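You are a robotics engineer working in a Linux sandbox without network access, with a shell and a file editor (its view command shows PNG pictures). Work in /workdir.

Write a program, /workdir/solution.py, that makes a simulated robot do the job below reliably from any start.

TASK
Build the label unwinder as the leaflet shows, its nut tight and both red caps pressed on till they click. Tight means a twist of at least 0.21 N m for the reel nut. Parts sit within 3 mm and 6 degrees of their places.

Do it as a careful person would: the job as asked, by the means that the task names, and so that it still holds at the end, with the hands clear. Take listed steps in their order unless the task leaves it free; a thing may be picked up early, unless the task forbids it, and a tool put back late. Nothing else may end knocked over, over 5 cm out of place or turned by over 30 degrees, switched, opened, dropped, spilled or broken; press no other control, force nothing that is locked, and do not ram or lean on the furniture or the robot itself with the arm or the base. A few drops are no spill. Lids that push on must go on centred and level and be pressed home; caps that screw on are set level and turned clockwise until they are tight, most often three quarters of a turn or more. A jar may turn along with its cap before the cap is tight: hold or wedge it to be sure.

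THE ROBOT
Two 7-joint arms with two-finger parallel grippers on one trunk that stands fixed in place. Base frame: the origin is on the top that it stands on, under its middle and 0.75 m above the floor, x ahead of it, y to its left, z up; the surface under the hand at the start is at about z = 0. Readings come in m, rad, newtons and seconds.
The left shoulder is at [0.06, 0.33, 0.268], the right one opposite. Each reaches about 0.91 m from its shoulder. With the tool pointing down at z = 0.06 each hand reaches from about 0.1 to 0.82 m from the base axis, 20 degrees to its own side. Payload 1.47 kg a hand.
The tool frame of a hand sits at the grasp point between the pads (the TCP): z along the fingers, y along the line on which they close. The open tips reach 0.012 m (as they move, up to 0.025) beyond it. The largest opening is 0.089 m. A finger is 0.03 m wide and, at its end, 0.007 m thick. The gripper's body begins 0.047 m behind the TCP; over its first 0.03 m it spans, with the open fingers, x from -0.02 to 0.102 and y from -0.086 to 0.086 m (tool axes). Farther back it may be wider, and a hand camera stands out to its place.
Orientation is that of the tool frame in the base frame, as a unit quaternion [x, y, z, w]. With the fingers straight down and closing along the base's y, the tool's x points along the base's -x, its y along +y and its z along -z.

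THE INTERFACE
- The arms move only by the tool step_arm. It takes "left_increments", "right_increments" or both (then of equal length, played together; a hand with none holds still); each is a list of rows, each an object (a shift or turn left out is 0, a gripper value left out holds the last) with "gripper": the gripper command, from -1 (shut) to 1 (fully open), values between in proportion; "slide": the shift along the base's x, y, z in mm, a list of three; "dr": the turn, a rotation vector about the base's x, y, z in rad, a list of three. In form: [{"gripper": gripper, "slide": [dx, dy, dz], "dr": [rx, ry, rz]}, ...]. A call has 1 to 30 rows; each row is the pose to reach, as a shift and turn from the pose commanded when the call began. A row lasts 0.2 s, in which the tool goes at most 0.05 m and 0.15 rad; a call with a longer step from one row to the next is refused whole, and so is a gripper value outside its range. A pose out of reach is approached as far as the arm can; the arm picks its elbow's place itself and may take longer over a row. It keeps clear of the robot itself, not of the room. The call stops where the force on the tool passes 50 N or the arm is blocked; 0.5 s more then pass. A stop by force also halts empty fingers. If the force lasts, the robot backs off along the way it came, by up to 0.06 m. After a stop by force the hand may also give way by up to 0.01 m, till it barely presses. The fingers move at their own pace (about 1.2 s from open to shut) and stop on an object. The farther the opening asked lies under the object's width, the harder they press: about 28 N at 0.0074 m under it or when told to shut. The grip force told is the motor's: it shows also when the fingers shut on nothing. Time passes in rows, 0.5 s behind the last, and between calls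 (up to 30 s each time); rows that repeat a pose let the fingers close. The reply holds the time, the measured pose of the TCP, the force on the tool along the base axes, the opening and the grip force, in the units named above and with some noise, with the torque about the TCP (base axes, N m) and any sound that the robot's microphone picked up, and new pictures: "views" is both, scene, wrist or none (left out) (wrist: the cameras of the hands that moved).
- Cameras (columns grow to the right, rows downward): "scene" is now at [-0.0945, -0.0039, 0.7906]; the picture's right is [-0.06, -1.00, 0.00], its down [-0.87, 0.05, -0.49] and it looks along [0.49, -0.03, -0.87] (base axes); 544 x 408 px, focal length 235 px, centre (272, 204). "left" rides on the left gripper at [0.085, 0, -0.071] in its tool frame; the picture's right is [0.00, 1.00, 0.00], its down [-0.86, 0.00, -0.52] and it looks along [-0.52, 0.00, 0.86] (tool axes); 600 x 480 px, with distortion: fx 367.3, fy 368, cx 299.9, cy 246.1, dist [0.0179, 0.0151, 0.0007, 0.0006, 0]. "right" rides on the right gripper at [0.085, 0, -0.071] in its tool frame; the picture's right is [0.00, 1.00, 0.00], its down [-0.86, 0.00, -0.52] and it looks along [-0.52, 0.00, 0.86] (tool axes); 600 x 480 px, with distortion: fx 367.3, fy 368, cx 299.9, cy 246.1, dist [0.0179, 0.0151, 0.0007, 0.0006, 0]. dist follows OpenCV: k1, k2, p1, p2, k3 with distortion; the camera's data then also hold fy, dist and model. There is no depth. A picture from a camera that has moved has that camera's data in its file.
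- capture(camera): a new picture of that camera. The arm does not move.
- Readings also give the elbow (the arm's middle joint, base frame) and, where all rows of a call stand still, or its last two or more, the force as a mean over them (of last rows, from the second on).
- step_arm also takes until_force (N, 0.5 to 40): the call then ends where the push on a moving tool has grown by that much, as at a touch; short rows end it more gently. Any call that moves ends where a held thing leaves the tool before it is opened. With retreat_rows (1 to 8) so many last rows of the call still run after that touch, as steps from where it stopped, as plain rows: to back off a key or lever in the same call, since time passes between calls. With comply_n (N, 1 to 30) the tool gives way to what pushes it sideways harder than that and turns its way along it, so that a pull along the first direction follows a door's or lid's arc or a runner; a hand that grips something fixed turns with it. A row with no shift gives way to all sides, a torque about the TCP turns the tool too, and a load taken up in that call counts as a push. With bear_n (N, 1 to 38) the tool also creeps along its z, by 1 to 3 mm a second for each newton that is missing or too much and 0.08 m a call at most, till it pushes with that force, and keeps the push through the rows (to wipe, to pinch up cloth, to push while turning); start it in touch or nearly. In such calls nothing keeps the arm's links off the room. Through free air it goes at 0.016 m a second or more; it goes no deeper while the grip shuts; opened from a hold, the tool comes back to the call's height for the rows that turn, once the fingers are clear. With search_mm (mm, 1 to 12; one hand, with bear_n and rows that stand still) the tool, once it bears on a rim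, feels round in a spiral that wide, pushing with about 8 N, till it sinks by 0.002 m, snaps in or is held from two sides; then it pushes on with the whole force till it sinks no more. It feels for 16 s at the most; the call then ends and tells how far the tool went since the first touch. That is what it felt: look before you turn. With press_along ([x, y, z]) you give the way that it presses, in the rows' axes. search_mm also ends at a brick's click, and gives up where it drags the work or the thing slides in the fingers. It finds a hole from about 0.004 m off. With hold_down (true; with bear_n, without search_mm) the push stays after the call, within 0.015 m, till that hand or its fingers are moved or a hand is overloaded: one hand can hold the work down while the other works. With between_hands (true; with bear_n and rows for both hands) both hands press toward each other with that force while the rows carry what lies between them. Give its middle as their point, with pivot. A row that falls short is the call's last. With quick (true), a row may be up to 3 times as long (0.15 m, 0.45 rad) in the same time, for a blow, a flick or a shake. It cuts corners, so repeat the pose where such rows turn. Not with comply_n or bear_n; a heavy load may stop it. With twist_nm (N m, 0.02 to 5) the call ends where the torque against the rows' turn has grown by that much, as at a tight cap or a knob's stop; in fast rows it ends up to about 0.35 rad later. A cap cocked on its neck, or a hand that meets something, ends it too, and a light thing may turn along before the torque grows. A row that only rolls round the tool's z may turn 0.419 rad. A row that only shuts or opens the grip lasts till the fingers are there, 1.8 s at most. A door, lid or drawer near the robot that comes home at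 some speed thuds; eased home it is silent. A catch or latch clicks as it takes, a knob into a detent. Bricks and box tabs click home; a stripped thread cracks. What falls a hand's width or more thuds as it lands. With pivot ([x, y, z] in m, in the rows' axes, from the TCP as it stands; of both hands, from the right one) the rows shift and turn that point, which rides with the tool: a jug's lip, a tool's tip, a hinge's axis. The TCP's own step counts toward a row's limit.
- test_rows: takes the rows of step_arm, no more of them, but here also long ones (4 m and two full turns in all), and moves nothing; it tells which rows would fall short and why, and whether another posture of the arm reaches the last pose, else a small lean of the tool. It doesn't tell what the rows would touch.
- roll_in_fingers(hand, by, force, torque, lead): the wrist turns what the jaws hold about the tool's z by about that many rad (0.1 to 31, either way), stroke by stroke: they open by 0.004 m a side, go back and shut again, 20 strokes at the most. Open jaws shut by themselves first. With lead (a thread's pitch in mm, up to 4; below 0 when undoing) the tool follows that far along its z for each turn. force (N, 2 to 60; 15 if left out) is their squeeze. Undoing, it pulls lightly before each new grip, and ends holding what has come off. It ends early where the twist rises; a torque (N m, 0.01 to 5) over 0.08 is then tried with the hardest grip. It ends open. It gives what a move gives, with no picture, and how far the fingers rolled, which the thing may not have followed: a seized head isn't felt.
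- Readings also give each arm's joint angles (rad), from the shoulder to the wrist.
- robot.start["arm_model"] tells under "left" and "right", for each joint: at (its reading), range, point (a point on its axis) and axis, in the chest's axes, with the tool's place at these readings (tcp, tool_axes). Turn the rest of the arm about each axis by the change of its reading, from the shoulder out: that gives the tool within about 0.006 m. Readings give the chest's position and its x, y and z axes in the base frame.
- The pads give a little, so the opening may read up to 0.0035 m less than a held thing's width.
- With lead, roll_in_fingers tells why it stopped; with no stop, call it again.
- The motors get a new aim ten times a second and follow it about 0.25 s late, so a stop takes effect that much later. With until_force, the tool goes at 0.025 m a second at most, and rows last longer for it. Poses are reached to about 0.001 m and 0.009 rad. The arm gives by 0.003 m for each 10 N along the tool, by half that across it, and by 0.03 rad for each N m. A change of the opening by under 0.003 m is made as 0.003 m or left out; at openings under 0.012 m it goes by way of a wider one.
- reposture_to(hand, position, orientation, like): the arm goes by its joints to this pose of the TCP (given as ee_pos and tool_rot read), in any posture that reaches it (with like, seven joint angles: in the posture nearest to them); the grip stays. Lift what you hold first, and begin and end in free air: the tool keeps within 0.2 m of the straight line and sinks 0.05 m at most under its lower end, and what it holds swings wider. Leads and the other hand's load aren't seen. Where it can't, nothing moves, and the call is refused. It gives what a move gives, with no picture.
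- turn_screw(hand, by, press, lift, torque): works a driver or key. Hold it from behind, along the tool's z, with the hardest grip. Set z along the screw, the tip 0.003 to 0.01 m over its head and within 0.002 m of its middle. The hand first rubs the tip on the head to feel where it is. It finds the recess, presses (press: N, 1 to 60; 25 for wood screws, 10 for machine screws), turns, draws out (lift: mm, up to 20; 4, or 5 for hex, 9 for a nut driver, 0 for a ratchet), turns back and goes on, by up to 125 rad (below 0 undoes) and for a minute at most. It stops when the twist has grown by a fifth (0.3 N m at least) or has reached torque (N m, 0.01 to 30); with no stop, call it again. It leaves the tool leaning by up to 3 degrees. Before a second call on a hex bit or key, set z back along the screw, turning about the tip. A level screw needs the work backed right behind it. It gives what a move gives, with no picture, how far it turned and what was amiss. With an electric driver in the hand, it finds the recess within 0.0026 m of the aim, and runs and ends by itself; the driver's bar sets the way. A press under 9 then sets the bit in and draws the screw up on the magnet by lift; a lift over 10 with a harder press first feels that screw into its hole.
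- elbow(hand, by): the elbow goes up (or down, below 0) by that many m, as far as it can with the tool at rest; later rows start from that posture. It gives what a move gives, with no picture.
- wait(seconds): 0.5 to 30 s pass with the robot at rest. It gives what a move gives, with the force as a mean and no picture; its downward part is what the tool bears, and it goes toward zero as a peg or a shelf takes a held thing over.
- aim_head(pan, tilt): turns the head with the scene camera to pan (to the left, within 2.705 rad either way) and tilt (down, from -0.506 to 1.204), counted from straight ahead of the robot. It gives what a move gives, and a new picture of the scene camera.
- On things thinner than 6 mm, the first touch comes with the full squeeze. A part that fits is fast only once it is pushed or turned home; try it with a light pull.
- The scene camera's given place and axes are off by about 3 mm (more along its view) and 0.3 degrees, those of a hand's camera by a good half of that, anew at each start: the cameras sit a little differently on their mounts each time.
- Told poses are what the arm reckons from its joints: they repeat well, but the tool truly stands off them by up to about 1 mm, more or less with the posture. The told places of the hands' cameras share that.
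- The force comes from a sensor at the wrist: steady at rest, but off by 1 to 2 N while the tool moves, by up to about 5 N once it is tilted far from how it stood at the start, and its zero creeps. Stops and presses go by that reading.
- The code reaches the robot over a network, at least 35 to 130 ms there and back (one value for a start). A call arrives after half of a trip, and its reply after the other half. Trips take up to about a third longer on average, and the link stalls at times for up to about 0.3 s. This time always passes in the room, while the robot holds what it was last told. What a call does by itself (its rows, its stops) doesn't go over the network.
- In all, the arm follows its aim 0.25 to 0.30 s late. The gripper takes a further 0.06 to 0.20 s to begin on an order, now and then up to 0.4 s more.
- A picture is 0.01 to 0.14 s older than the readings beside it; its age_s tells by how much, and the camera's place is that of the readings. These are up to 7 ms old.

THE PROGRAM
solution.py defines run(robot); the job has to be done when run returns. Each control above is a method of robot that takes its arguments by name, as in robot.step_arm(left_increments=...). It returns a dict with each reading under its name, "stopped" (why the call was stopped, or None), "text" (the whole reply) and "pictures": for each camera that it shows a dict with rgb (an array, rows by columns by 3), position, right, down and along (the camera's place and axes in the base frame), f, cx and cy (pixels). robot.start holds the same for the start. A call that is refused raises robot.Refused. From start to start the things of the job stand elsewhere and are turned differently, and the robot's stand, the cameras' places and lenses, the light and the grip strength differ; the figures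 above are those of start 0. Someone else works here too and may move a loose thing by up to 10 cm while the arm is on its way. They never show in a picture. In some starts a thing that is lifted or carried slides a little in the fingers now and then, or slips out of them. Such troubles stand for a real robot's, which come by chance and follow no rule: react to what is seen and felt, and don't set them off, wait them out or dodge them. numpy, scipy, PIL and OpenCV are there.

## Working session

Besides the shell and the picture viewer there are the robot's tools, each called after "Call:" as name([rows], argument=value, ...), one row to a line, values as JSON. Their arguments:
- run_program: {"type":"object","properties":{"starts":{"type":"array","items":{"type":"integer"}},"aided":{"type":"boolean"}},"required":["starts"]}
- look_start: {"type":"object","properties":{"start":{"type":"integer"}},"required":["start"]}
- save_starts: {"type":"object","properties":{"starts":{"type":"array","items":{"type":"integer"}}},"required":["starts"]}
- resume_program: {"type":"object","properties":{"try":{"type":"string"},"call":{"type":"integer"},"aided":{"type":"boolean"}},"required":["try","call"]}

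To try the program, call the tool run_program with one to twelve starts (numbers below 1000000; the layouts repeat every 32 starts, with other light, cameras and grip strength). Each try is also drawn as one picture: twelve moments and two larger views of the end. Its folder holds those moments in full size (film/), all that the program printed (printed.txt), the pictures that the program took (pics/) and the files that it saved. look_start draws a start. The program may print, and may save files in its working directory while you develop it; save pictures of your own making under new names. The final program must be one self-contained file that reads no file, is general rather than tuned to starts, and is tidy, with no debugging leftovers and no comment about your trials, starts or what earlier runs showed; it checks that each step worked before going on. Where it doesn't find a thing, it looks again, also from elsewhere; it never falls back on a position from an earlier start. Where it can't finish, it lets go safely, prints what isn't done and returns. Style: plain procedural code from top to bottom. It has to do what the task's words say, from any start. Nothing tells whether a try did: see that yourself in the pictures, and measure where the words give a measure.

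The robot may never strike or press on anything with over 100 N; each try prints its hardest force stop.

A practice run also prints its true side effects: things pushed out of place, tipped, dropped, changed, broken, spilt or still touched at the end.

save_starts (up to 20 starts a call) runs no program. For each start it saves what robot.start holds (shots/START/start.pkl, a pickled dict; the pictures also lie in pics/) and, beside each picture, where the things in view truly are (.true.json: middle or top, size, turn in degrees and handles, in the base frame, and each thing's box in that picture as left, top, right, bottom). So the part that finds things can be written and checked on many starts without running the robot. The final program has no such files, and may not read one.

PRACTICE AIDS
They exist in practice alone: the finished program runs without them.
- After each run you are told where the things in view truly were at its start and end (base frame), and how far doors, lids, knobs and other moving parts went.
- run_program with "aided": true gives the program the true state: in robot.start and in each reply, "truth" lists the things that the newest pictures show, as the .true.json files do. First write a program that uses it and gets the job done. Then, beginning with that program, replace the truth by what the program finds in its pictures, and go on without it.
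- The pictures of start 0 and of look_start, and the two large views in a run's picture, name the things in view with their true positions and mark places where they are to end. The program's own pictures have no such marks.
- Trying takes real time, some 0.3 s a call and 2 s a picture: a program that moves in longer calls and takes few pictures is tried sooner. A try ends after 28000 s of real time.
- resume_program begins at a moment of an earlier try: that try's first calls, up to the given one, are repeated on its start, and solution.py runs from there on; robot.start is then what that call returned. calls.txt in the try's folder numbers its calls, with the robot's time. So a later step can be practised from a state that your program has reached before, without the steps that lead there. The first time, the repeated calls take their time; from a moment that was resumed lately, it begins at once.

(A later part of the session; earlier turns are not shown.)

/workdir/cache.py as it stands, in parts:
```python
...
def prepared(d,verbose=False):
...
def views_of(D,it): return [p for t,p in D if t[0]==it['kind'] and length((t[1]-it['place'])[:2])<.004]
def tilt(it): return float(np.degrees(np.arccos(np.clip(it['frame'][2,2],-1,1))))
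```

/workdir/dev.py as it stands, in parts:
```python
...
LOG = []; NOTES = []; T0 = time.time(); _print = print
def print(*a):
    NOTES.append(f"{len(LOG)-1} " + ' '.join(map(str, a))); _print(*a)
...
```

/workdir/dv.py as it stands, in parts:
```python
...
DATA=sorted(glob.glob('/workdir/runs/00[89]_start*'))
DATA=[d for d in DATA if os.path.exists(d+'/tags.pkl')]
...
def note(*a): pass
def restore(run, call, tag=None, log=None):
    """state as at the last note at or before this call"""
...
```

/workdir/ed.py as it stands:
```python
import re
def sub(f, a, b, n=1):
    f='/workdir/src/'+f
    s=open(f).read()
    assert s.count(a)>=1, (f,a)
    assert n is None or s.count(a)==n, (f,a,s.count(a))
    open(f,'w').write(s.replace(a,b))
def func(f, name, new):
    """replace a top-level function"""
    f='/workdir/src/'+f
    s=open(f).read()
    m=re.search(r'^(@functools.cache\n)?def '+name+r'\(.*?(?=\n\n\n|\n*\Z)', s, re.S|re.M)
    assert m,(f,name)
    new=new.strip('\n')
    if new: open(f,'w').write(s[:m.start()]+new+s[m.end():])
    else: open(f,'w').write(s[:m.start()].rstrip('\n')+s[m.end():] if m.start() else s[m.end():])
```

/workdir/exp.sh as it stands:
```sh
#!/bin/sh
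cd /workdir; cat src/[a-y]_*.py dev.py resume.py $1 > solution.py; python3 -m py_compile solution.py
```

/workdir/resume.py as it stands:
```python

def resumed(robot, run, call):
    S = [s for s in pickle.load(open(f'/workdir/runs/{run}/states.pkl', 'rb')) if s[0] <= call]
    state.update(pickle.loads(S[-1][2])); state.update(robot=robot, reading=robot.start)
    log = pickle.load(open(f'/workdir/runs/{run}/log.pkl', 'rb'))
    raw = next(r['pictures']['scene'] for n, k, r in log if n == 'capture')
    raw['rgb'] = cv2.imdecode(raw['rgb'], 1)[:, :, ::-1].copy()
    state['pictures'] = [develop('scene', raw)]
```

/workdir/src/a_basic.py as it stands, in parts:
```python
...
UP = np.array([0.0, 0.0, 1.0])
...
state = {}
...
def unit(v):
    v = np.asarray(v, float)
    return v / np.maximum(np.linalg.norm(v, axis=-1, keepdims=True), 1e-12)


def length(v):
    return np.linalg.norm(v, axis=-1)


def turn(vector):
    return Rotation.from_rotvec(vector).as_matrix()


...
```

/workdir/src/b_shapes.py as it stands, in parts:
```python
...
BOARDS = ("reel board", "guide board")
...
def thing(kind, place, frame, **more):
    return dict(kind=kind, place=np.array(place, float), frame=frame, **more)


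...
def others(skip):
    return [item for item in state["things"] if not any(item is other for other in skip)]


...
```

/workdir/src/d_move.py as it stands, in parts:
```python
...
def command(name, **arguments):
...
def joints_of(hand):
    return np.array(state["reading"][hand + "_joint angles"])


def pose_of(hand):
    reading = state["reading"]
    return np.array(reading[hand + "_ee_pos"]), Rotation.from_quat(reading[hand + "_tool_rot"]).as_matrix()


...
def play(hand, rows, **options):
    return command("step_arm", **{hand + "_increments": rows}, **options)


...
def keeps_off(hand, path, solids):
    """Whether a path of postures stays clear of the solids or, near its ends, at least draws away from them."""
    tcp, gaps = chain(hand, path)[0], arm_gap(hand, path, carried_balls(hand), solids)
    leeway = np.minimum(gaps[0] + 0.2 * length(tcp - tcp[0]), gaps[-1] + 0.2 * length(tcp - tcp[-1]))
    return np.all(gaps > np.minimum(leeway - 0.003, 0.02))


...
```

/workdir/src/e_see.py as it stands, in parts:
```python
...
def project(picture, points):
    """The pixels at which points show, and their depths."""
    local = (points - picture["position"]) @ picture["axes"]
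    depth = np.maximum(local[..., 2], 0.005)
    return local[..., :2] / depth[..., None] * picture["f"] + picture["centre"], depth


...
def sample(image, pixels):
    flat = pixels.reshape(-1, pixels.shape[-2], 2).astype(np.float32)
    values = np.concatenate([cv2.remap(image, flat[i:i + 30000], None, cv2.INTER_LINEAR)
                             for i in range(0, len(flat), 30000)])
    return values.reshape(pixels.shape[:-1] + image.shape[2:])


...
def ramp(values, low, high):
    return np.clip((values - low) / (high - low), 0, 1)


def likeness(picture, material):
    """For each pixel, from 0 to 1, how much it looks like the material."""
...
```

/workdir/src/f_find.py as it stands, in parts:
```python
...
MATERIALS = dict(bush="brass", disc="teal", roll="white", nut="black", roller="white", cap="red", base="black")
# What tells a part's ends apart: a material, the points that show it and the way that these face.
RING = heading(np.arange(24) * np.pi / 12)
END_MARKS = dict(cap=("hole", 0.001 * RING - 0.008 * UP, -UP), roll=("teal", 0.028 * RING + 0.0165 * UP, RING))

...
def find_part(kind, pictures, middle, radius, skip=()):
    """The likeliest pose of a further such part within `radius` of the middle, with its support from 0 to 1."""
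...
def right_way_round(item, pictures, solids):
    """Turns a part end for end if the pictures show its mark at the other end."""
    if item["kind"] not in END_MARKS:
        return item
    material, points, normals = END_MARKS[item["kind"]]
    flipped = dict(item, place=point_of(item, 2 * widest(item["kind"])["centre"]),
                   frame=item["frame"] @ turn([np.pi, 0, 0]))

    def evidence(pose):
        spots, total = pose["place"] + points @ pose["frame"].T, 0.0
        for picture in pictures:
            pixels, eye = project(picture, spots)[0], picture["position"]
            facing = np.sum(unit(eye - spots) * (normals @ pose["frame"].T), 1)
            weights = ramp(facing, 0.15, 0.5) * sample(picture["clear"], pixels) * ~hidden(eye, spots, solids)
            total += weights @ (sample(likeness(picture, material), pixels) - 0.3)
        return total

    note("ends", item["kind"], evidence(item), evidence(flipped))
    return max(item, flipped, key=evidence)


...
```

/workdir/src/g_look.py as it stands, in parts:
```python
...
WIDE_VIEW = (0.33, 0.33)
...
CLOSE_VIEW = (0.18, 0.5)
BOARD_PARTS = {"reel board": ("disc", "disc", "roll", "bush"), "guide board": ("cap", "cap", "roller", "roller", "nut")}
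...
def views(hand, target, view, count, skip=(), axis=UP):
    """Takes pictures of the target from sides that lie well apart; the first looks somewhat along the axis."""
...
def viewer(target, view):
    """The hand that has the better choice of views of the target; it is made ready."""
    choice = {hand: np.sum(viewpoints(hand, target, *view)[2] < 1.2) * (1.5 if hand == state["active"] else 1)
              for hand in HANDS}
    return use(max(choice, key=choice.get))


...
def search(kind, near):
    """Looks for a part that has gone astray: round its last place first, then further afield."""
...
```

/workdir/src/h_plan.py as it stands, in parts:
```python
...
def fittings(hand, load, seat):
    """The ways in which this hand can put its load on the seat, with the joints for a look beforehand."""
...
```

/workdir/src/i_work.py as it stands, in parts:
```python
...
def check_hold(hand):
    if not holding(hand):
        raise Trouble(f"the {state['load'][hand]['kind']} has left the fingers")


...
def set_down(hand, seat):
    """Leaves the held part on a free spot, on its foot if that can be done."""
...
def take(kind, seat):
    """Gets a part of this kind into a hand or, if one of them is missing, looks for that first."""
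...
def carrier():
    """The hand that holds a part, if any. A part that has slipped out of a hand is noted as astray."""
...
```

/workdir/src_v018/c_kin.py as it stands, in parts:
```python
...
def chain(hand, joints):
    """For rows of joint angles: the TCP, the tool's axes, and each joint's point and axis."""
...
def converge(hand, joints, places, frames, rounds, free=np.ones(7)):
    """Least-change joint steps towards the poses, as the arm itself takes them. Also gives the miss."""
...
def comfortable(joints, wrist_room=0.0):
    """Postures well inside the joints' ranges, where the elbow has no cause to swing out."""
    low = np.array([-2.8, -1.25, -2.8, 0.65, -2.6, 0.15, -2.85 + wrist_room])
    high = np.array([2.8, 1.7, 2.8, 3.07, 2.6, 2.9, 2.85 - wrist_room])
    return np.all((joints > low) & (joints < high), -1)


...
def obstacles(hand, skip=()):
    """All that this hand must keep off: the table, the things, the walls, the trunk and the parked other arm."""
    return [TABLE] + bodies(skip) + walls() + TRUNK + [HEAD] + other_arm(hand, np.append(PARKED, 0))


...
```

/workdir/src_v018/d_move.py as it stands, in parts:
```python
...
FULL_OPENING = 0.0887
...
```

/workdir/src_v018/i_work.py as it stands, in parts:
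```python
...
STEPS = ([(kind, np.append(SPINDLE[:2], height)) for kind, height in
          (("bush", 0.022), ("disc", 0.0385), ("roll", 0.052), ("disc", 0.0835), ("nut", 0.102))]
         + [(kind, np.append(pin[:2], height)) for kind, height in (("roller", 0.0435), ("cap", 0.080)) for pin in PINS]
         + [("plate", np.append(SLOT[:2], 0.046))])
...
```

```bash
cd /workdir && cat > inject.py <<'EOF'

# ---- fault injection (dev)
NAMES={'unwinder base':'base','reel disc':'disc','pickup label roll':'roll','brass bush':'bush','guide roller':'roller','peel plate':'plate','reel nut':'nut','pin cap':'cap','reel board':'reel board','guide board':'guide board','unwinder leaflet':'leaflet'}
RNG = {}
def rng():
    if not RNG: RNG[0] = np.random.default_rng(int(abs(LOG[0][2]['left_ee_pos'][0] * 1e4 + LOG[0][2]['right_ee_pos'][1] * 1e6)))
    return RNG[0]
def truth(kind):
    r = command('capture', camera='scene')
    return [t for t in r.get('truth', []) if NAMES.get(t['name']) == kind]
def fumble(hand, seat):
    load = state['load'][hand]
    plan = fittings(hand, load, seat)
    now, facing = pose_of(hand)
    goal = chain(hand, plan[0]['joints'])[0][0] if plan else now + 0.05 * UP
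    end = now + rng().uniform(0.15, 0.9) * (goal - now)
    n = int(length(end - now) / 0.04) + 2
    path = converge(hand, np.tile(joints_of(hand), (8, 1)), np.linspace(now, end, 8), facing, 12)[0]
    if not (comfortable(path).all() and keeps_off(hand, path, obstacles(hand))): end = now + 0.04 * UP; n = 3
    rows = [dict(slide=(1000 * (end - now) * (i + 1) / n).tolist(), gripper=-1 if i < n - 3 else min(1, 2 * (load['width'] + 0.008) / FULL_OPENING - 1)) for i in range(n)]
    play(hand, rows); command('wait', seconds=2); play(hand, [dict(gripper=-1)])
    note('DROP', load['kind'], pose_of(hand)[0], str([(t['centre'], t['tilt'], t['yaw']) for t in truth(load['kind'])]).replace(' ', ''))
_line_up = line_up
DONE = set()
def line_up(hand, seat):
    key = tuple(seat)
    if key not in DONE:
        DONE.add(key)
        if rng().uniform() < CHANCE.get(state['load'][hand]['kind'], 0):
            fumble(hand, seat); check_hold(hand)
    return _line_up(hand, seat)
EOF
cat > e3.py <<'EOF'
CHANCE = dict(bush=.6, disc=.5, roll=.7, nut=.7, roller=.5, cap=.5)
_survey = survey
def survey():
    _survey()
    try:
        take('plate', STEPS[-1][1]); hand = carrier(); fumble(hand, STEPS[-1][1]); carrier()
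        near = state['last seen']['plate'] * [1, 1, 0]
        note('PLATE wide'); views(viewer(near, WIDE_VIEW), near, WIDE_VIEW, 2)
        T = [t for i in range(len(LOG) - 12, len(LOG)) for t in LOG[i][2].get('truth', []) if t['name'] == 'peel plate']
        c = np.array(T[-1]['centre'])
        note('PLATE close', str(T[-1])); views(viewer(c, CLOSE_VIEW), c, CLOSE_VIEW, 3)
        state['things'].append(thing('disc' if 0 else 'plate', c, turn([0, np.pi / 2 * (T[-1]['tilt'] > 45), 0]), sure=True))
    except (Trouble, IndexError) as t: print('plate', t)
STEPS_ALL = STEPS
_do_step = do_step
def do_step(kind, seat):
    if kind == 'plate': return
    try: _do_step(kind, seat)
    except Failure as f:
        print('FAILURE', f)
        if carrier(): set_down(carrier(), seat)
        raise
EOF
cat inject.py e3.py > e3x.py; ./exp.sh e3x.py
cat > t9.py <<'EOF'
# offline: replay survey finder on logged runs
from dv import *
import time
for run in sys.argv[1:]:
    log=load(run); S=pickle.load(open(glob.glob(f'runs/{run}*')[0]+'/states.pkl','rb'))
    calls=sorted({s[0] for s in S if s[1]=='spot'})[:2]
    for c in calls:
        log,pic=restore(run,c,'spot',log); t0=time.time()
        P=[pic(c-2),pic(c)] if log[c-2][0]=='capture' else [pic(c-3),pic(c)]
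        board=min((t for t in state['things'] if t['kind'] in BOARDS),key=lambda b:length((b['place']-P[1]['position'])[:2]))
        old=[t for t in state['things'] if t['kind'] in BOARD_PARTS[board['kind']]]
        state['things']=others(old); o=[]
        for k in BOARD_PARTS[board['kind']]:
            it=find_part(k,P,board['place'],.19); state['things'].append(it)
            m=[t for t in old if t['kind']==k and length(t['place']-it['place'])<.02]
            o.append(f"{k} {it['support']:.2f}"+(f"/{m[0]['support']:.2f} d{length(m[0]['place']-it['place'])*1000:.1f} a{np.degrees(np.arccos(min(1,m[0]['frame'][:,2]@it['frame'][:,2]))):.0f}" if m else ' new')+f" z{it['frame'][2,2]:.2f}")
        print(run,' | '.join(o),round(time.time()-t0),flush=True)
EOF
export OMP_NUM_THREADS=1 OPENBLAS_NUM_THREADS=1; (python3 t9.py 018_start2 018_start3 018_start4 > o1.txt 2>&1 &  python3 t9.py 018_start17 018_start10 018_start41 > o2.txt 2>&1; wait); cat o1.txt o2.txt
```

```text
018_start2 cap 0.89/0.89 d0.2 a0 z1.00 | cap 0.89/0.89 d0.4 a0 z1.00 | roller 0.66 new z0.01 | roller 0.53 new z0.02 | nut 0.81 new z1.00 7
018_start2 cap 0.94/0.89 d3.2 a0 z1.00 | cap 0.93/0.89 d2.8 a0 z1.00 | roller 0.72 new z0.00 | roller 0.76/0.76 d0.0 a0 z0.00 | nut 0.89 new z1.00 2
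018_start3 cap 0.89/0.89 d0.0 a0 z1.00 | cap 0.93/0.93 d0.0 a0 z1.00 | roller 0.82/0.82 d0.1 a0 z1.00 | roller 0.80/0.80 d0.1 a0 z1.00 | nut 0.91 new z1.00 2
018_start3 disc 0.85/0.85 d0.0 a0 z1.00 | disc 0.83/0.83 d0.0 a0 z1.00 | roll 0.82/0.81 d0.6 a1 z1.00 | bush 0.87 new z0.91 2
018_start4 cap 0.86 new z1.00 | cap 0.77 new z1.00 | roller 0.65 new z1.00 | roller 0.47 new z1.00 | nut 0.86 new z1.00 9
018_start4 disc 0.57 new z1.00 | disc 0.28 new z-1.00 | roll 0.67 new z0.26 | bush 0.06 new z0.35 8
/workdir/t9.py:16: RuntimeWarning: invalid value encountered in arccos
  o.append(f"{k} {it['support']:.2f}"+(f"/{m[0]['support']:.2f} d{length(m[0]['place']-it['place'])*1000:.1f} a{np.degrees(np.arccos(min(1,m[0]['frame'][:,2]@it['frame'][:,2]))):.0f}" if m else ' new')+f" z{it['frame'][2,2]:.2f}")
018_start17 cap 0.82/0.82 d2.0 anan z0.10 | cap 0.81/0.81 d0.0 a0 z1.00 | roller 0.86/0.86 d0.0 a0 z1.00 | roller 0.79/0.79 d0.0 a0 z1.00 | nut 0.88 new z1.00 2
018_start17 disc 0.83/0.83 d0.0 a0 z1.00 | disc 0.84/0.84 d0.0 a0 z1.00 | roll 0.90/0.90 d0.0 a0 z1.00 | bush 0.86 new z1.00 1
018_start10 cap 0.92/0.92 d0.0 a0 z1.00 | cap 0.95/0.95 d0.0 a0 z1.00 | roller 0.88/0.88 d0.0 a0 z1.00 | roller 0.85/0.85 d0.0 a0 z1.00 | nut 0.93 new z1.00 2
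018_start10 disc 0.83/0.83 d0.0 a0 z1.00 | disc 0.82/0.82 d0.0 a0 z1.00 | roll 0.81/0.81 d0.0 a0 z1.00 | bush 0.92 new z1.00 2
018_start41 cap 0.89/0.89 d0.0 a0 z1.00 | cap 0.86/0.86 d0.7 a0 z1.00 | roller 0.77/0.77 d0.0 a0 z1.00 | roller 0.76/0.77 d0.0 a0 z1.00 | nut 0.89 new z1.00 2
018_start41 disc 0.73/0.73 d0.0 a0 z1.00 | disc 0.80/0.79 d0.0 a0 z1.00 | roll 0.82/0.82 d0.7 a179 z-1.00 | bush 0.86 new z1.00 2
```

```bash
cd /workdir && cat > q5.py <<'EOF'
from cache import *
for i in [int(a) for a in sys.argv[1:]]:
    D,th,F=prepared(DATA[i]); state['things']=list(F)
    for t in th:
        if t['kind']!='roll' or t['tilt']: continue
        for nm,P in (('wide',[p for g,p in D if g[0]=='reel board']),('close',views_of(D,t))):
            if not P: continue
            it=find_part('roll',P,t['place'],.02); o=[]
            for z in (-.018,-.0165,-.012,0,.010,.012,.014,.015,.0165,.018,.0195):
                s=0;W=0;r=0
                for p in P:
                    X=it['place']+.028*RING+z*UP; w=ramp(np.sum(unit(p['position']-X)*RING,1),.15,.5); px=project(p,X)[0]
                    s+=w@sample(likeness(p,'teal'),px); W+=w.sum(); r+=w@sample(p['chroma'][...,0].copy(),px)
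                o.append(f"{s/max(W,.01):.2f}/{r/max(W,.01):+.2f}")
            print(DATA[i][-2:],nm,f"W{W:.1f}",' '.join(o),it['frame'][2,2].round(1),flush=True)
EOF
export OMP_NUM_THREADS=1 OPENBLAS_NUM_THREADS=1; (python3 q5.py 0 1 2 3 > o1.txt 2>&1 &  python3 q5.py 5 6 7 8 > o2.txt 2>&1; wait); cat o1.txt o2.txt
```

```text
t0 wide W10.1 0.00/+0.14 0.00/+0.13 0.00/+0.11 0.00/+0.10 0.00/+0.03 0.04/-0.02 0.29/-0.08 0.33/-0.09 0.17/-0.05 0.04/+0.00 0.00/+0.05 1.0
t0 close W3.8 0.00/+0.13 0.00/+0.12 0.00/+0.11 0.00/+0.10 0.01/+0.04 0.15/-0.05 0.70/-0.19 0.77/-0.22 0.60/-0.15 0.13/-0.03 0.00/+0.05 1.0
26 close W4.3 0.00/+0.14 0.00/+0.13 0.00/+0.10 0.00/+0.09 0.00/+0.06 0.15/-0.03 0.62/-0.21 0.79/-0.29 0.80/-0.29 0.54/-0.14 0.03/-0.00 1.0
48 wide W8.7 0.00/+0.20 0.00/+0.19 0.00/+0.18 0.00/+0.15 0.00/+0.10 0.00/+0.05 0.12/-0.03 0.34/-0.07 0.35/-0.06 0.10/-0.01 0.00/+0.05 1.0
48 close W4.8 0.00/+0.16 0.00/+0.15 0.00/+0.14 0.00/+0.13 0.01/+0.04 0.35/-0.10 0.82/-0.25 0.84/-0.25 0.49/-0.14 0.11/-0.00 0.00/+0.08 1.0
68 wide W8.4 0.00/+0.16 0.00/+0.15 0.00/+0.13 0.00/+0.12 0.00/+0.04 0.06/-0.02 0.28/-0.07 0.35/-0.08 0.15/-0.05 0.02/+0.00 0.00/+0.05 1.0
68 close W12.6 0.00/+0.13 0.00/+0.13 0.00/+0.13 0.00/+0.12 0.01/+0.05 0.75/-0.25 0.87/-0.64 0.87/-0.63 0.78/-0.36 0.11/-0.00 0.00/+0.11 1.0
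76 wide W3.6 0.00/+0.12 0.00/+0.12 0.00/+0.11 0.00/+0.09 0.10/-0.06 0.28/-0.09 0.14/-0.06 0.04/-0.02 0.00/+0.03 0.00/+0.06 0.00/+0.08 1.0
76 close W4.3 0.00/+0.12 0.00/+0.11 0.00/+0.10 0.00/+0.09 0.33/-0.09 0.74/-0.23 0.76/-0.23 0.53/-0.16 0.24/-0.04 0.01/+0.05 0.00/+0.08 1.0
84 wide W5.6 0.00/+0.14 0.00/+0.13 0.00/+0.11 0.00/+0.10 0.00/+0.04 0.01/-0.01 0.05/-0.04 0.06/-0.04 0.01/-0.01 0.00/+0.04 0.00/+0.07 1.0
84 close W4.4 0.00/+0.13 0.00/+0.12 0.00/+0.10 0.00/+0.09 0.02/+0.00 0.34/-0.09 0.60/-0.16 0.57/-0.14 0.18/-0.05 0.01/+0.02 0.00/+0.07 1.0
85 wide W9.1 0.00/+0.16 0.00/+0.15 0.00/+0.14 0.00/+0.13 0.00/+0.01 0.18/-0.06 0.30/-0.08 0.21/-0.05 0.04/+0.00 0.00/+0.06 0.00/+0.08 1.0
85 close W4.7 0.00/+0.14 0.00/+0.13 0.00/+0.12 0.00/+0.11 0.01/+0.02 0.42/-0.11 0.75/-0.25 0.70/-0.23 0.38/-0.10 0.04/+0.02 0.00/+0.08 1.0
```

```bash
cd /workdir && python3 - <<'EOF'
from ed import *
sub('f_find.py','''# What tells a part's ends apart: a material, the points that show it and the way that these face.''','''# What tells a part's ends apart: a material, the points that show it, the way that these face,
# and how much it counts against a pose where they don't show it.''')
sub('f_find.py','''END_MARKS = dict(cap=("hole", 0.001 * RING - 0.008 * UP, -UP), roll=("teal", 0.028 * RING + 0.0165 * UP, RING))''','''END_MARKS = dict(cap=("hole", 0.001 * RING - 0.008 * UP, -UP, 0.3), roll=("teal", 0.028 * RING + 0.0145 * UP, RING, 0))''')
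sub('f_find.py','material, points, normals = END_MARKS','material, points, normals, lack = END_MARKS')
sub('f_find.py','pixels) - 0.3)','pixels) - lack)')
sub('f_find.py','    return max(item, flipped, key=evidence)','    return flipped if evidence(flipped) > evidence(item) + 0.7 else item')
EOF
cat > q6.py <<'EOF'
from cache import *
def note(*a):
    if a[0]=='ends': o.append(f"({a[2]:.1f} {a[3]:.1f})")
import dv; dv.note=note
for i in [int(a) for a in sys.argv[1:]]:
    D,th,F=prepared(DATA[i]); state['things']=list(F); o=[]
    for b in F[2:]:
        tr=[t for t in th if t['kind']==b['kind']]
        if tr: b.update(place=tr[0]['place'],frame=tr[0]['frame'])
    for t in th:
        if t['kind'] not in('cap','nut'): continue
        for nm,P in (('W',[p for g,p in D if g[0]=='guide board']),('C',views_of(D,t))):
            if not P: continue
            o.append(t['kind']+nm)
            it=find_part(t['kind'],P,t['place'],.02)
            o.append(f"{it['support']:.2f} e{length(it['place']-t['place'])*1000:.0f} {tilt(it):.0f}/{t['tilt']} |")
    print(DATA[i][-2:],' '.join(o),flush=True)
EOF
export OMP_NUM_THREADS=1 OPENBLAS_NUM_THREADS=1; (python3 q6.py 0 1 2 3 4 5 > o1.txt 2>&1 &  python3 q6.py 6 7 8 9 10 11 > o2.txt 2>&1; wait); cat o1.txt o2.txt
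```

```text
t0 nutW 0.93 e1 0/0 | nutC 0.91 e1 0/0 | capW (0.0 -14.4) 0.91 e1 0/0 | capC (0.0 -14.4) 0.88 e0 0/0 | capW (0.0 -14.4) 0.94 e1 0/0 | capC (0.0 -14.3) 0.82 e1 0/0 |
26 nutW 0.71 e2 47/47 | nutC 0.77 e1 48/47 | capW (0.0 15.6) 0.83 e1 87/87 | capC (0.0 14.3) 0.78 e2 92/87 | capW (0.0 -14.2) 0.87 e1 0/0 | capC (0.0 -14.4) 0.82 e1 0/0 |
48 nutW 0.92 e2 0/0 | nutC 0.90 e1 0/0 | capW (0.0 -1.9) 0.68 e2 89/90 | capC (12.0 -1.6) 0.71 e2 89/90 | capW (0.0 -8.4) 0.94 e3 0/0 | capC (0.0 -14.4) 0.93 e2 0/0 |
68 nutW 0.66 e2 48/47 | nutC 0.78 e1 47/47 | capW (0.0 -14.4) 0.86 e0 0/0 | capC (0.0 -14.4) 0.86 e0 0/0 | capW (0.0 -14.4) 0.92 e1 0/0 | capC (0.0 -14.4) 0.93 e0 0/0 |
69 nutW 0.64 e1 89/90 | nutC 0.77 e1 90/90 | capW (0.0 -14.4) 0.92 e0 0/0 | capC (0.0 -14.4) 0.91 e0 0/0 | capW (0.0 -14.4) 0.91 e1 0/0 | capC (0.0 -14.4) 0.92 e1 0/0 |
75 nutW 0.80 e1 32/32 | nutC 0.74 e1 31/32 | capW (0.0 -14.4) 0.89 e0 0/0 | capC (0.0 -14.4) 0.89 e0 0/0 | capW (0.0 -6.6) 0.93 e1 0/0 | capC (0.0 -14.4) 0.87 e1 0/0 |
76 nutW 0.87 e0 0/0 | nutC 0.91 e0 0/0 | capW (0.0 -14.3) 0.93 e1 0/0 | capC (0.0 -4.2) 0.90 e0 0/0 | capW (0.0 22.6) 0.88 e2 89/90 | capC (16.8 0.0) 0.75 e1 90/90 |
84 nutW 0.77 e0 0/0 | nutC 0.85 e0 0/0 | capW (0.0 -14.4) 0.87 e1 0/0 | capC (0.0 -12.9) 0.83 e0 0/0 | capW (0.0 -14.4) 0.87 e0 0/0 | capC (0.0 -14.4) 0.86 e0 0/0 |
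85 nutW 0.89 e1 11/10 | nutC 0.90 e1 10/10 | capW (0.0 -14.4) 0.92 e1 0/0 | capC (0.0 -2.7) 0.91 e1 0/0 | capW (0.0 -14.4) 0.88 e1 0/0 | capC (0.0 -14.4) 0.89 e1 0/0 |
86 nutW 0.84 e1 0/0 | nutC 0.89 e0 0/0 | capW (0.0 -14.4) 0.91 e0 0/0 | capC (0.0 -14.4) 0.90 e0 0/0 | capW (0.0 -14.4) 0.78 e1 5/0 | capC (0.0 -14.4) 0.87 e1 0/0 |
89 nutW 0.91 e1 0/0 | nutC 0.91 e0 0/0 | capW (0.0 16.0) 0.70 e1 88/88 | capC (0.0 5.6) 0.70 e1 87/88 | capW (0.0 -14.4) 0.91 e0 0/0 | capC (0.0 -14.4) 0.90 e1 0/0 |
92 nutW 0.94 e1 0/0 | nutC 0.85 e1 0/0 | capW (0.0 -10.7) 0.74 e1 0/0 | capC (0.0 -13.2) 0.85 e0 0/0 | capW (0.0 17.8) 0.86 e1 89/90 | capC (3.8 12.6) 0.77 e2 90/90 |
```

```bash
cd /workdir && ./exp.sh e3x.py && python3 -m pyflakes solution.py 2>/dev/null | head
```

```text
(no output)
```

Call:
run_program(starts=[33,38,45,43,57,63], aided=true)

```text
start 33: the program ran to its end; ended at 675 s after 310 calls; force stops 0; side effects: none; picture: runs/020_start33/film.png
truly, at the start (base frame, m): unwinder base middle [0.32, -0.125, 0.054], turned 179.0 degrees; reel disc middle [0.136, 0.165, 0.019], turned -40.0 degrees; reel disc middle [0.229, 0.088, 0.019], turned -40.0 degrees; pickup label roll middle [0.074, 0.089, 0.029], turned -40.0 degrees; brass bush middle [0.115, -0.049, 0.006], turned 153.0 degrees; guide roller middle [0.506, -0.181, 0.036], turned -167.0 degrees; guide roller middle [0.579, -0.179, 0.036], turned -46.0 degrees; peel plate middle [0.628, -0.236, 0.038], turned -32.0 degrees; reel nut middle [0.618, -0.305, 0.016], turned -71.0 degrees; pin cap middle [0.611, -0.215, 0.016], turned 2.0 degrees; pin cap middle [0.499, -0.283, 0.016], turned 163.0 degrees; unwinder leaflet middle [0.495, 0.094, 0.133], turned -41.0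 degrees; guide board middle [0.556, -0.238, 0.012], turned -32.0 degrees; reel board middle [0.157, 0.096, 0.004], turned -40.0 degrees
truly, at the end (base frame, m): unwinder base middle [0.32, -0.125, 0.054], turned 179.0 degrees; reel disc middle [0.369, -0.126, 0.083], turned -54.0 degrees; reel disc middle [0.37, -0.126, 0.038], turned -71.0 degrees; guide roller middle [0.284, -0.156, 0.044], turned -90.0 degrees; guide roller middle [0.26, -0.102, 0.044], turned -65.0 degrees; peel plate middle [0.557, -0.222, 0.01], turned 37.0 degrees; reel nut middle [0.37, -0.126, 0.102], turned -58.0 degrees; pin cap middle [0.284, -0.156, 0.08], turned 105.0 degrees; pin cap middle [0.26, -0.101, 0.08], turned -139.0 degrees; right window handle middle [0.496, 0.326, 0.527], turned to 0.0 degrees (shut 0.0, open 90.0)
truly, parts that move: right window handle turns from 0 (shut) to 90 (open) degrees: 0 at the start, 0 to 0 on the way, 0 at the end
Trying again: the disc has left the fingers.
Trying again: the roll has left the fingers.
Trying again: the disc has left the fingers.
The unwinder is built.

start 38: the program ran to its end; ended at 966 s after 481 calls; force stops 0; side effects: none; picture: runs/020_start38/film.png
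truly, at the start (base frame, m): unwinder base middle [0.37, -0.126, 0.054], turned 129.0 degrees; reel disc middle [0.191, 0.138, 0.019], turned -60.0 degrees; reel disc middle [0.251, 0.034, 0.019], turned -60.0 degrees; pickup label roll middle [0.106, 0.089, 0.029], turned -60.0 degrees; brass bush middle [0.121, 0.014, 0.014], turned 141.0 degrees; guide roller middle [0.442, -0.391, 0.036], turned 42.0 degrees; guide roller middle [0.525, -0.295, 0.036], turned -125.0 degrees; peel plate middle [0.546, -0.387, 0.038], turned -56.0 degrees; reel nut middle [0.428, -0.313, 0.016], turned -42.0 degrees; pin cap middle [0.396, -0.359, 0.016], turned 141.0 degrees; pin cap middle [0.47, -0.246, 0.008], turned 28.0 degrees; right window handle middle [0.587, 0.196, 0.527], turned to 0.0 degrees (shut 0.0, open 90.0); unwinder leaflet middle [0.531, -0.023, 0.133], turned -56.0 degrees; guide board middle [0.479, -0.359, 0.012], turned -56.0 degrees; reel board middle [0.187, 0.066, 0.004], turned -60.0 degrees
truly, at the end (base frame, m): unwinder base middle [0.37, -0.126, 0.054], turned 129.0 degrees; reel disc middle [0.402, -0.165, 0.083], turned -22.0 degrees; reel disc middle [0.402, -0.165, 0.038], turned -73.0 degrees; pickup label roll middle [0.402, -0.166, 0.052], turned -6.0 degrees; guide roller middle [0.35, -0.066, 0.044], turned 122.0 degrees; guide roller middle [0.324, -0.119, 0.044], turned 15.0 degrees; peel plate middle [0.545, -0.387, 0.038], turned -56.0 degrees; reel nut middle [0.402, -0.165, 0.102], turned 35.0 degrees; pin cap middle [0.349, -0.066, 0.08], turned -118.0 degrees; pin cap middle [0.298, -0.301, 0.008], turned 172.0 degrees; right window handle middle [0.587, 0.196, 0.527], turned to 0.0 degrees (shut 0.0, open 90.0)
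truly, parts that move: right window handle turns from 0 (shut) to 90 (open) degrees: 0 at the start, 0 to 0 on the way, 0 at the end
plate the left hand finds no place to look from
Trying again: the bush has left the fingers.
Trying again: the roll has left the fingers.
Trying again: the nut has left the fingers.
Trying again: the roller has left the fingers.
Trying again: the cap has left the fingers.
Trying again: the cap is not where it was.
Trying again: the cap is the other way round.
Trying again: the cap is the other way round.
Trying again: the cap is the other way round.
Trying again: the cap is the other way round.
Trying again: the cap is the other way round.
Trying again: the cap is the other way round.
Trying again: the cap is the other way round.
Trying again: the cap is the other way round.
FAILURE the cap could not be fitted
Stopped: the cap could not be fitted. Not fitted: cap, plate.

start 45: the program ran to its end; ended at 223 s after 140 calls; force stops 0; side effects: none; picture: runs/020_start45/film.png
truly, at the start (base frame, m): unwinder base middle [0.315, -0.064, 0.054], turned 165.0 degrees; reel disc middle [0.398, 0.309, 0.019], turned 158.0 degrees; reel disc middle [0.386, 0.171, 0.019], turned -93.0 degrees; pickup label roll middle [0.294, 0.296, 0.029], turned -93.0 degrees; brass bush middle [0.297, 0.203, 0.014], turned -84.0 degrees; guide roller middle [0.376, -0.304, 0.036], turned -114.0 degrees; guide roller middle [0.459, -0.263, 0.009], turned 90.0 degrees; peel plate middle [0.391, -0.357, 0.038], turned -90.0 degrees; reel nut middle [0.343, -0.186, 0.013], turned -175.0 degrees; pin cap middle [0.342, -0.248, 0.016], turned -39.0 degrees; pin cap middle [0.266, -0.205, 0.008], turned -8.0 degrees; unwinder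 leaflet middle [0.579, -0.036, 0.133], turned -89.0 degrees; reel board middle [0.349, 0.233, 0.004], turned -93.0 degrees; guide board middle [0.35, -0.298, 0.012], turned -90.0 degrees
truly, at the end (base frame, m): unwinder base middle [0.315, -0.064, 0.054], turned 165.0 degrees; reel disc middle [0.398, 0.309, 0.019], turned 158.0 degrees; reel disc middle [0.386, 0.171, 0.019], turned -93.0 degrees; pickup label roll middle [0.294, 0.296, 0.029], turned -93.0 degrees; brass bush middle [0.01, -0.166, 0.006], turned 133.0 degrees; guide roller middle [0.376, -0.304, 0.036], turned -114.0 degrees; guide roller middle [0.459, -0.263, 0.009], turned 90.0 degrees; peel plate middle [0.332, -0.358, 0.03], turned -90.0 degrees; reel nut middle [0.343, -0.186, 0.013], turned -175.0 degrees; pin cap middle [0.342, -0.248, 0.016], turned -39.0 degrees; pin cap middle [0.266, -0.205, 0.008], turned -8.0 degrees
Trying again: the bush has left the fingers.
Trying again: the fingers did not get round the bush.
Trying again: there is no way to take the bush.
Trying again: there is no way to take the bush.
Trying again: there is no way to take the bush.
Trying again: there is no way to take the bush.
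Trying again: there is no way to take the bush.
Trying again: there is no way to take the bush.
Trying again: there is no way to take the bush.
FAILURE the bush could not be fitted
Stopped: the bush could not be fitted. Not fitted: bush, disc, roll, disc, nut, roller, roller, cap, cap, plate.

start 43: the program ran to its end; ended at 819 s after 406 calls; force stops 0; side effects: none; picture: runs/020_start43/film.png
truly, at the start (base frame, m): unwinder base middle [0.265, -0.187, 0.054], turned 13.0 degrees; reel disc middle [0.188, 0.145, 0.019], turned -57.0 degrees; reel disc middle [0.254, 0.045, 0.019], turned -57.0 degrees; pickup label roll middle [0.065, 0.149, 0.027], turned -143.0 degrees; brass bush middle [0.133, -0.002, 0.014], turned 2.0 degrees; guide roller middle [0.467, -0.312, 0.036], turned 66.0 degrees; guide roller middle [0.425, -0.333, 0.036], turned -105.0 degrees; peel plate middle [0.528, -0.389, 0.038], turned -56.0 degrees; reel nut middle [0.392, -0.287, 0.011], turned -94.0 degrees; pin cap middle [0.337, -0.324, 0.008], turned -78.0 degrees; pin cap middle [0.511, -0.448, 0.008], turned -107.0 degrees; unwinder leaflet middle [0.509, -0.019, 0.133], turned -59.0 degrees; reel board middle [0.188, 0.073, 0.004], turned -57.0 degrees; guide board middle [0.462, -0.361, 0.012], turned -56.0 degrees
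truly, at the end (base frame, m): unwinder base middle [0.265, -0.187, 0.054], turned 13.0 degrees; reel disc middle [0.216, -0.198, 0.083], turned -58.0 degrees; reel disc middle [0.216, -0.198, 0.038], turned -27.0 degrees; guide roller middle [0.291, -0.148, 0.044], turned 124.0 degrees; guide roller middle [0.328, -0.195, 0.044], turned -31.0 degrees; peel plate middle [0.554, -0.428, 0.007], turned 124.0 degrees; reel nut middle [0.216, -0.199, 0.102], turned -53.0 degrees; pin cap middle [0.341, -0.454, 0.008], turned -83.0 degrees; pin cap middle [0.328, -0.195, 0.08], turned -110.0 degrees
plate the left hand finds no place to look from
Trying again: the bush has left the fingers.
Trying again: the roll has left the fingers.
Trying again: the nut has left the fingers.
Trying again: the roller has left the fingers.
Trying again: the cap has left the fingers.
Trying again: there is no way to take the cap.
Trying again: there is no way to take the cap.
Trying again: there is no way to take the cap.
Trying again: there is no way to take the cap.
Trying again: there is no way to take the cap.
Trying again: there is no way to take the cap.
Trying again: there is no way to take the cap.
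Trying again: there is no way to take the cap.
FAILURE the cap could not be fitted
Stopped: the cap could not be fitted. Not fitted: cap, plate.

start 57: the program ran to its end; ended at 48 s after 27 calls; force stops 0; side effects: none; picture: runs/020_start57/film.png
truly, at the start (base frame, m): unwinder base middle [0.332, -0.166, 0.054], turned -54.0 degrees; reel disc middle [0.192, 0.131, 0.019], turned -56.0 degrees; reel disc middle [0.259, 0.031, 0.019], turned -56.0 degrees; pickup label roll middle [0.111, 0.076, 0.029], turned -56.0 degrees; brass bush middle [0.136, -0.034, 0.013], turned -115.0 degrees; guide roller middle [0.596, -0.452, 0.009], turned -150.0 degrees; guide roller middle [0.357, -0.357, 0.036], turned 41.0 degrees; peel plate middle [0.527, -0.414, 0.038], turned -58.0 degrees; reel nut middle [0.479, -0.402, 0.016], turned -165.0 degrees; pin cap middle [0.404, -0.304, 0.008], turned -153.0 degrees; pin cap middle [0.479, -0.472, 0.016], turned -169.0 degrees; unwinder leaflet middle [0.525, -0.052, 0.133], turned -58.0 degrees; right window handle middle [0.588, 0.167, 0.527], turned to 0.0 degrees (shut 0.0, open 90.0); guide board middle [0.461, -0.384, 0.012], turned -58.0 degrees; reel board middle [0.193, 0.059, 0.004], turned -56.0 degrees
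truly, at the end (base frame, m): unwinder base middle [0.332, -0.166, 0.054], turned -54.0 degrees; reel disc middle [0.192, 0.131, 0.019], turned -56.0 degrees; reel disc middle [0.259, 0.031, 0.019], turned -56.0 degrees; pickup label roll middle [0.111, 0.076, 0.029], turned -56.0 degrees; brass bush middle [0.136, -0.034, 0.013], turned -115.0 degrees; guide roller middle [0.357, -0.357, 0.036], turned 41.0 degrees; peel plate middle [0.527, -0.414, 0.038], turned -58.0 degrees; reel nut middle [0.479, -0.402, 0.016], turned -165.0 degrees; pin cap middle [0.404, -0.304, 0.008], turned -153.0 degrees; pin cap middle [0.479, -0.472, 0.016], turned -169.0 degrees; right window handle middle [0.588, 0.167, 0.527], turned to 0.0 degrees (shut 0.0, open 90.0)
truly, parts that move: right window handle turns from 0 (shut) to 90 (open) degrees: 0 at the start, 0 to 0 on the way, 0 at the end
Stopped: the left hand finds no place to look from. Not fitted: bush, disc, roll, disc, nut, roller, roller, cap, cap, plate.

start 63: the program ran to its end; ended at 528 s after 289 calls; force stops 0; side effects: none; picture: runs/020_start63/film.png
truly, at the start (base frame, m): unwinder base middle [0.313, -0.159, 0.054], turned -44.0 degrees; reel disc middle [0.128, 0.194, 0.017], turned 41.0 degrees; reel disc middle [0.215, 0.012, 0.019], turned 132.0 degrees; pickup label roll middle [0.089, 0.075, 0.029], turned -53.0 degrees; brass bush middle [0.132, -0.034, 0.014], turned -150.0 degrees; guide roller middle [0.47, -0.307, 0.036], turned 105.0 degrees; guide roller middle [0.378, -0.419, 0.009], turned -56.0 degrees; peel plate middle [0.545, -0.376, 0.038], turned -53.0 degrees; reel nut middle [0.358, -0.333, 0.012], turned 133.0 degrees; pin cap middle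 [0.495, -0.362, 0.016], turned 3.0 degrees; pin cap middle [0.497, -0.264, 0.016], turned 60.0 degrees; unwinder leaflet middle [0.483, 0.008, 0.133], turned -53.0 degrees; right window handle middle [0.554, 0.209, 0.527], turned to 0.0 degrees (shut 0.0, open 90.0); reel board middle [0.171, 0.062, 0.004], turned -53.0 degrees; guide board middle [0.477, -0.352, 0.012], turned -53.0 degrees
truly, at the end (base frame, m): unwinder base middle [0.313, -0.159, 0.054], turned -44.0 degrees; reel disc middle [0.277, -0.124, 0.084], turned 7.0 degrees; reel disc middle [0.276, -0.124, 0.039], turned 179.0 degrees; pickup label roll middle [0.277, -0.124, 0.052], turned -83.0 degrees; guide roller middle [0.469, -0.306, 0.036], turned 106.0 degrees; guide roller middle [0.378, -0.419, 0.009], turned -56.0 degrees; peel plate middle [0.518, -0.312, 0.019], turned 55.0 degrees; reel nut middle [0.293, -0.184, 0.024], turned -156.0 degrees; pin cap middle [0.495, -0.362, 0.016], turned 3.0 degrees; pin cap middle [0.497, -0.264, 0.016], turned 60.0 degrees; right window handle middle [0.554, 0.209, 0.527], turned to 0.0 degrees (shut 0.0, open 90.0)
truly, parts that move: right window handle turns from 0 (shut) to 90 (open) degrees: 0 at the start, 0 to 0 on the way, 0 at the end
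Trying again: the nut has left the fingers.
Trying again: there is no way to take the nut.
Trying again: there is no way to take the nut.
Trying again: there is no way to take the nut.
Trying again: there is no way to take the nut.
Trying again: there is no way to take the nut.
Trying again: there is no way to take the nut.
Trying again: there is no way to take the nut.
Trying again: there is no way to take the nut.
FAILURE the nut could not be fitted
Stopped: the nut could not be fitted. Not fitted: nut, roller, roller, cap, cap, plate.
```

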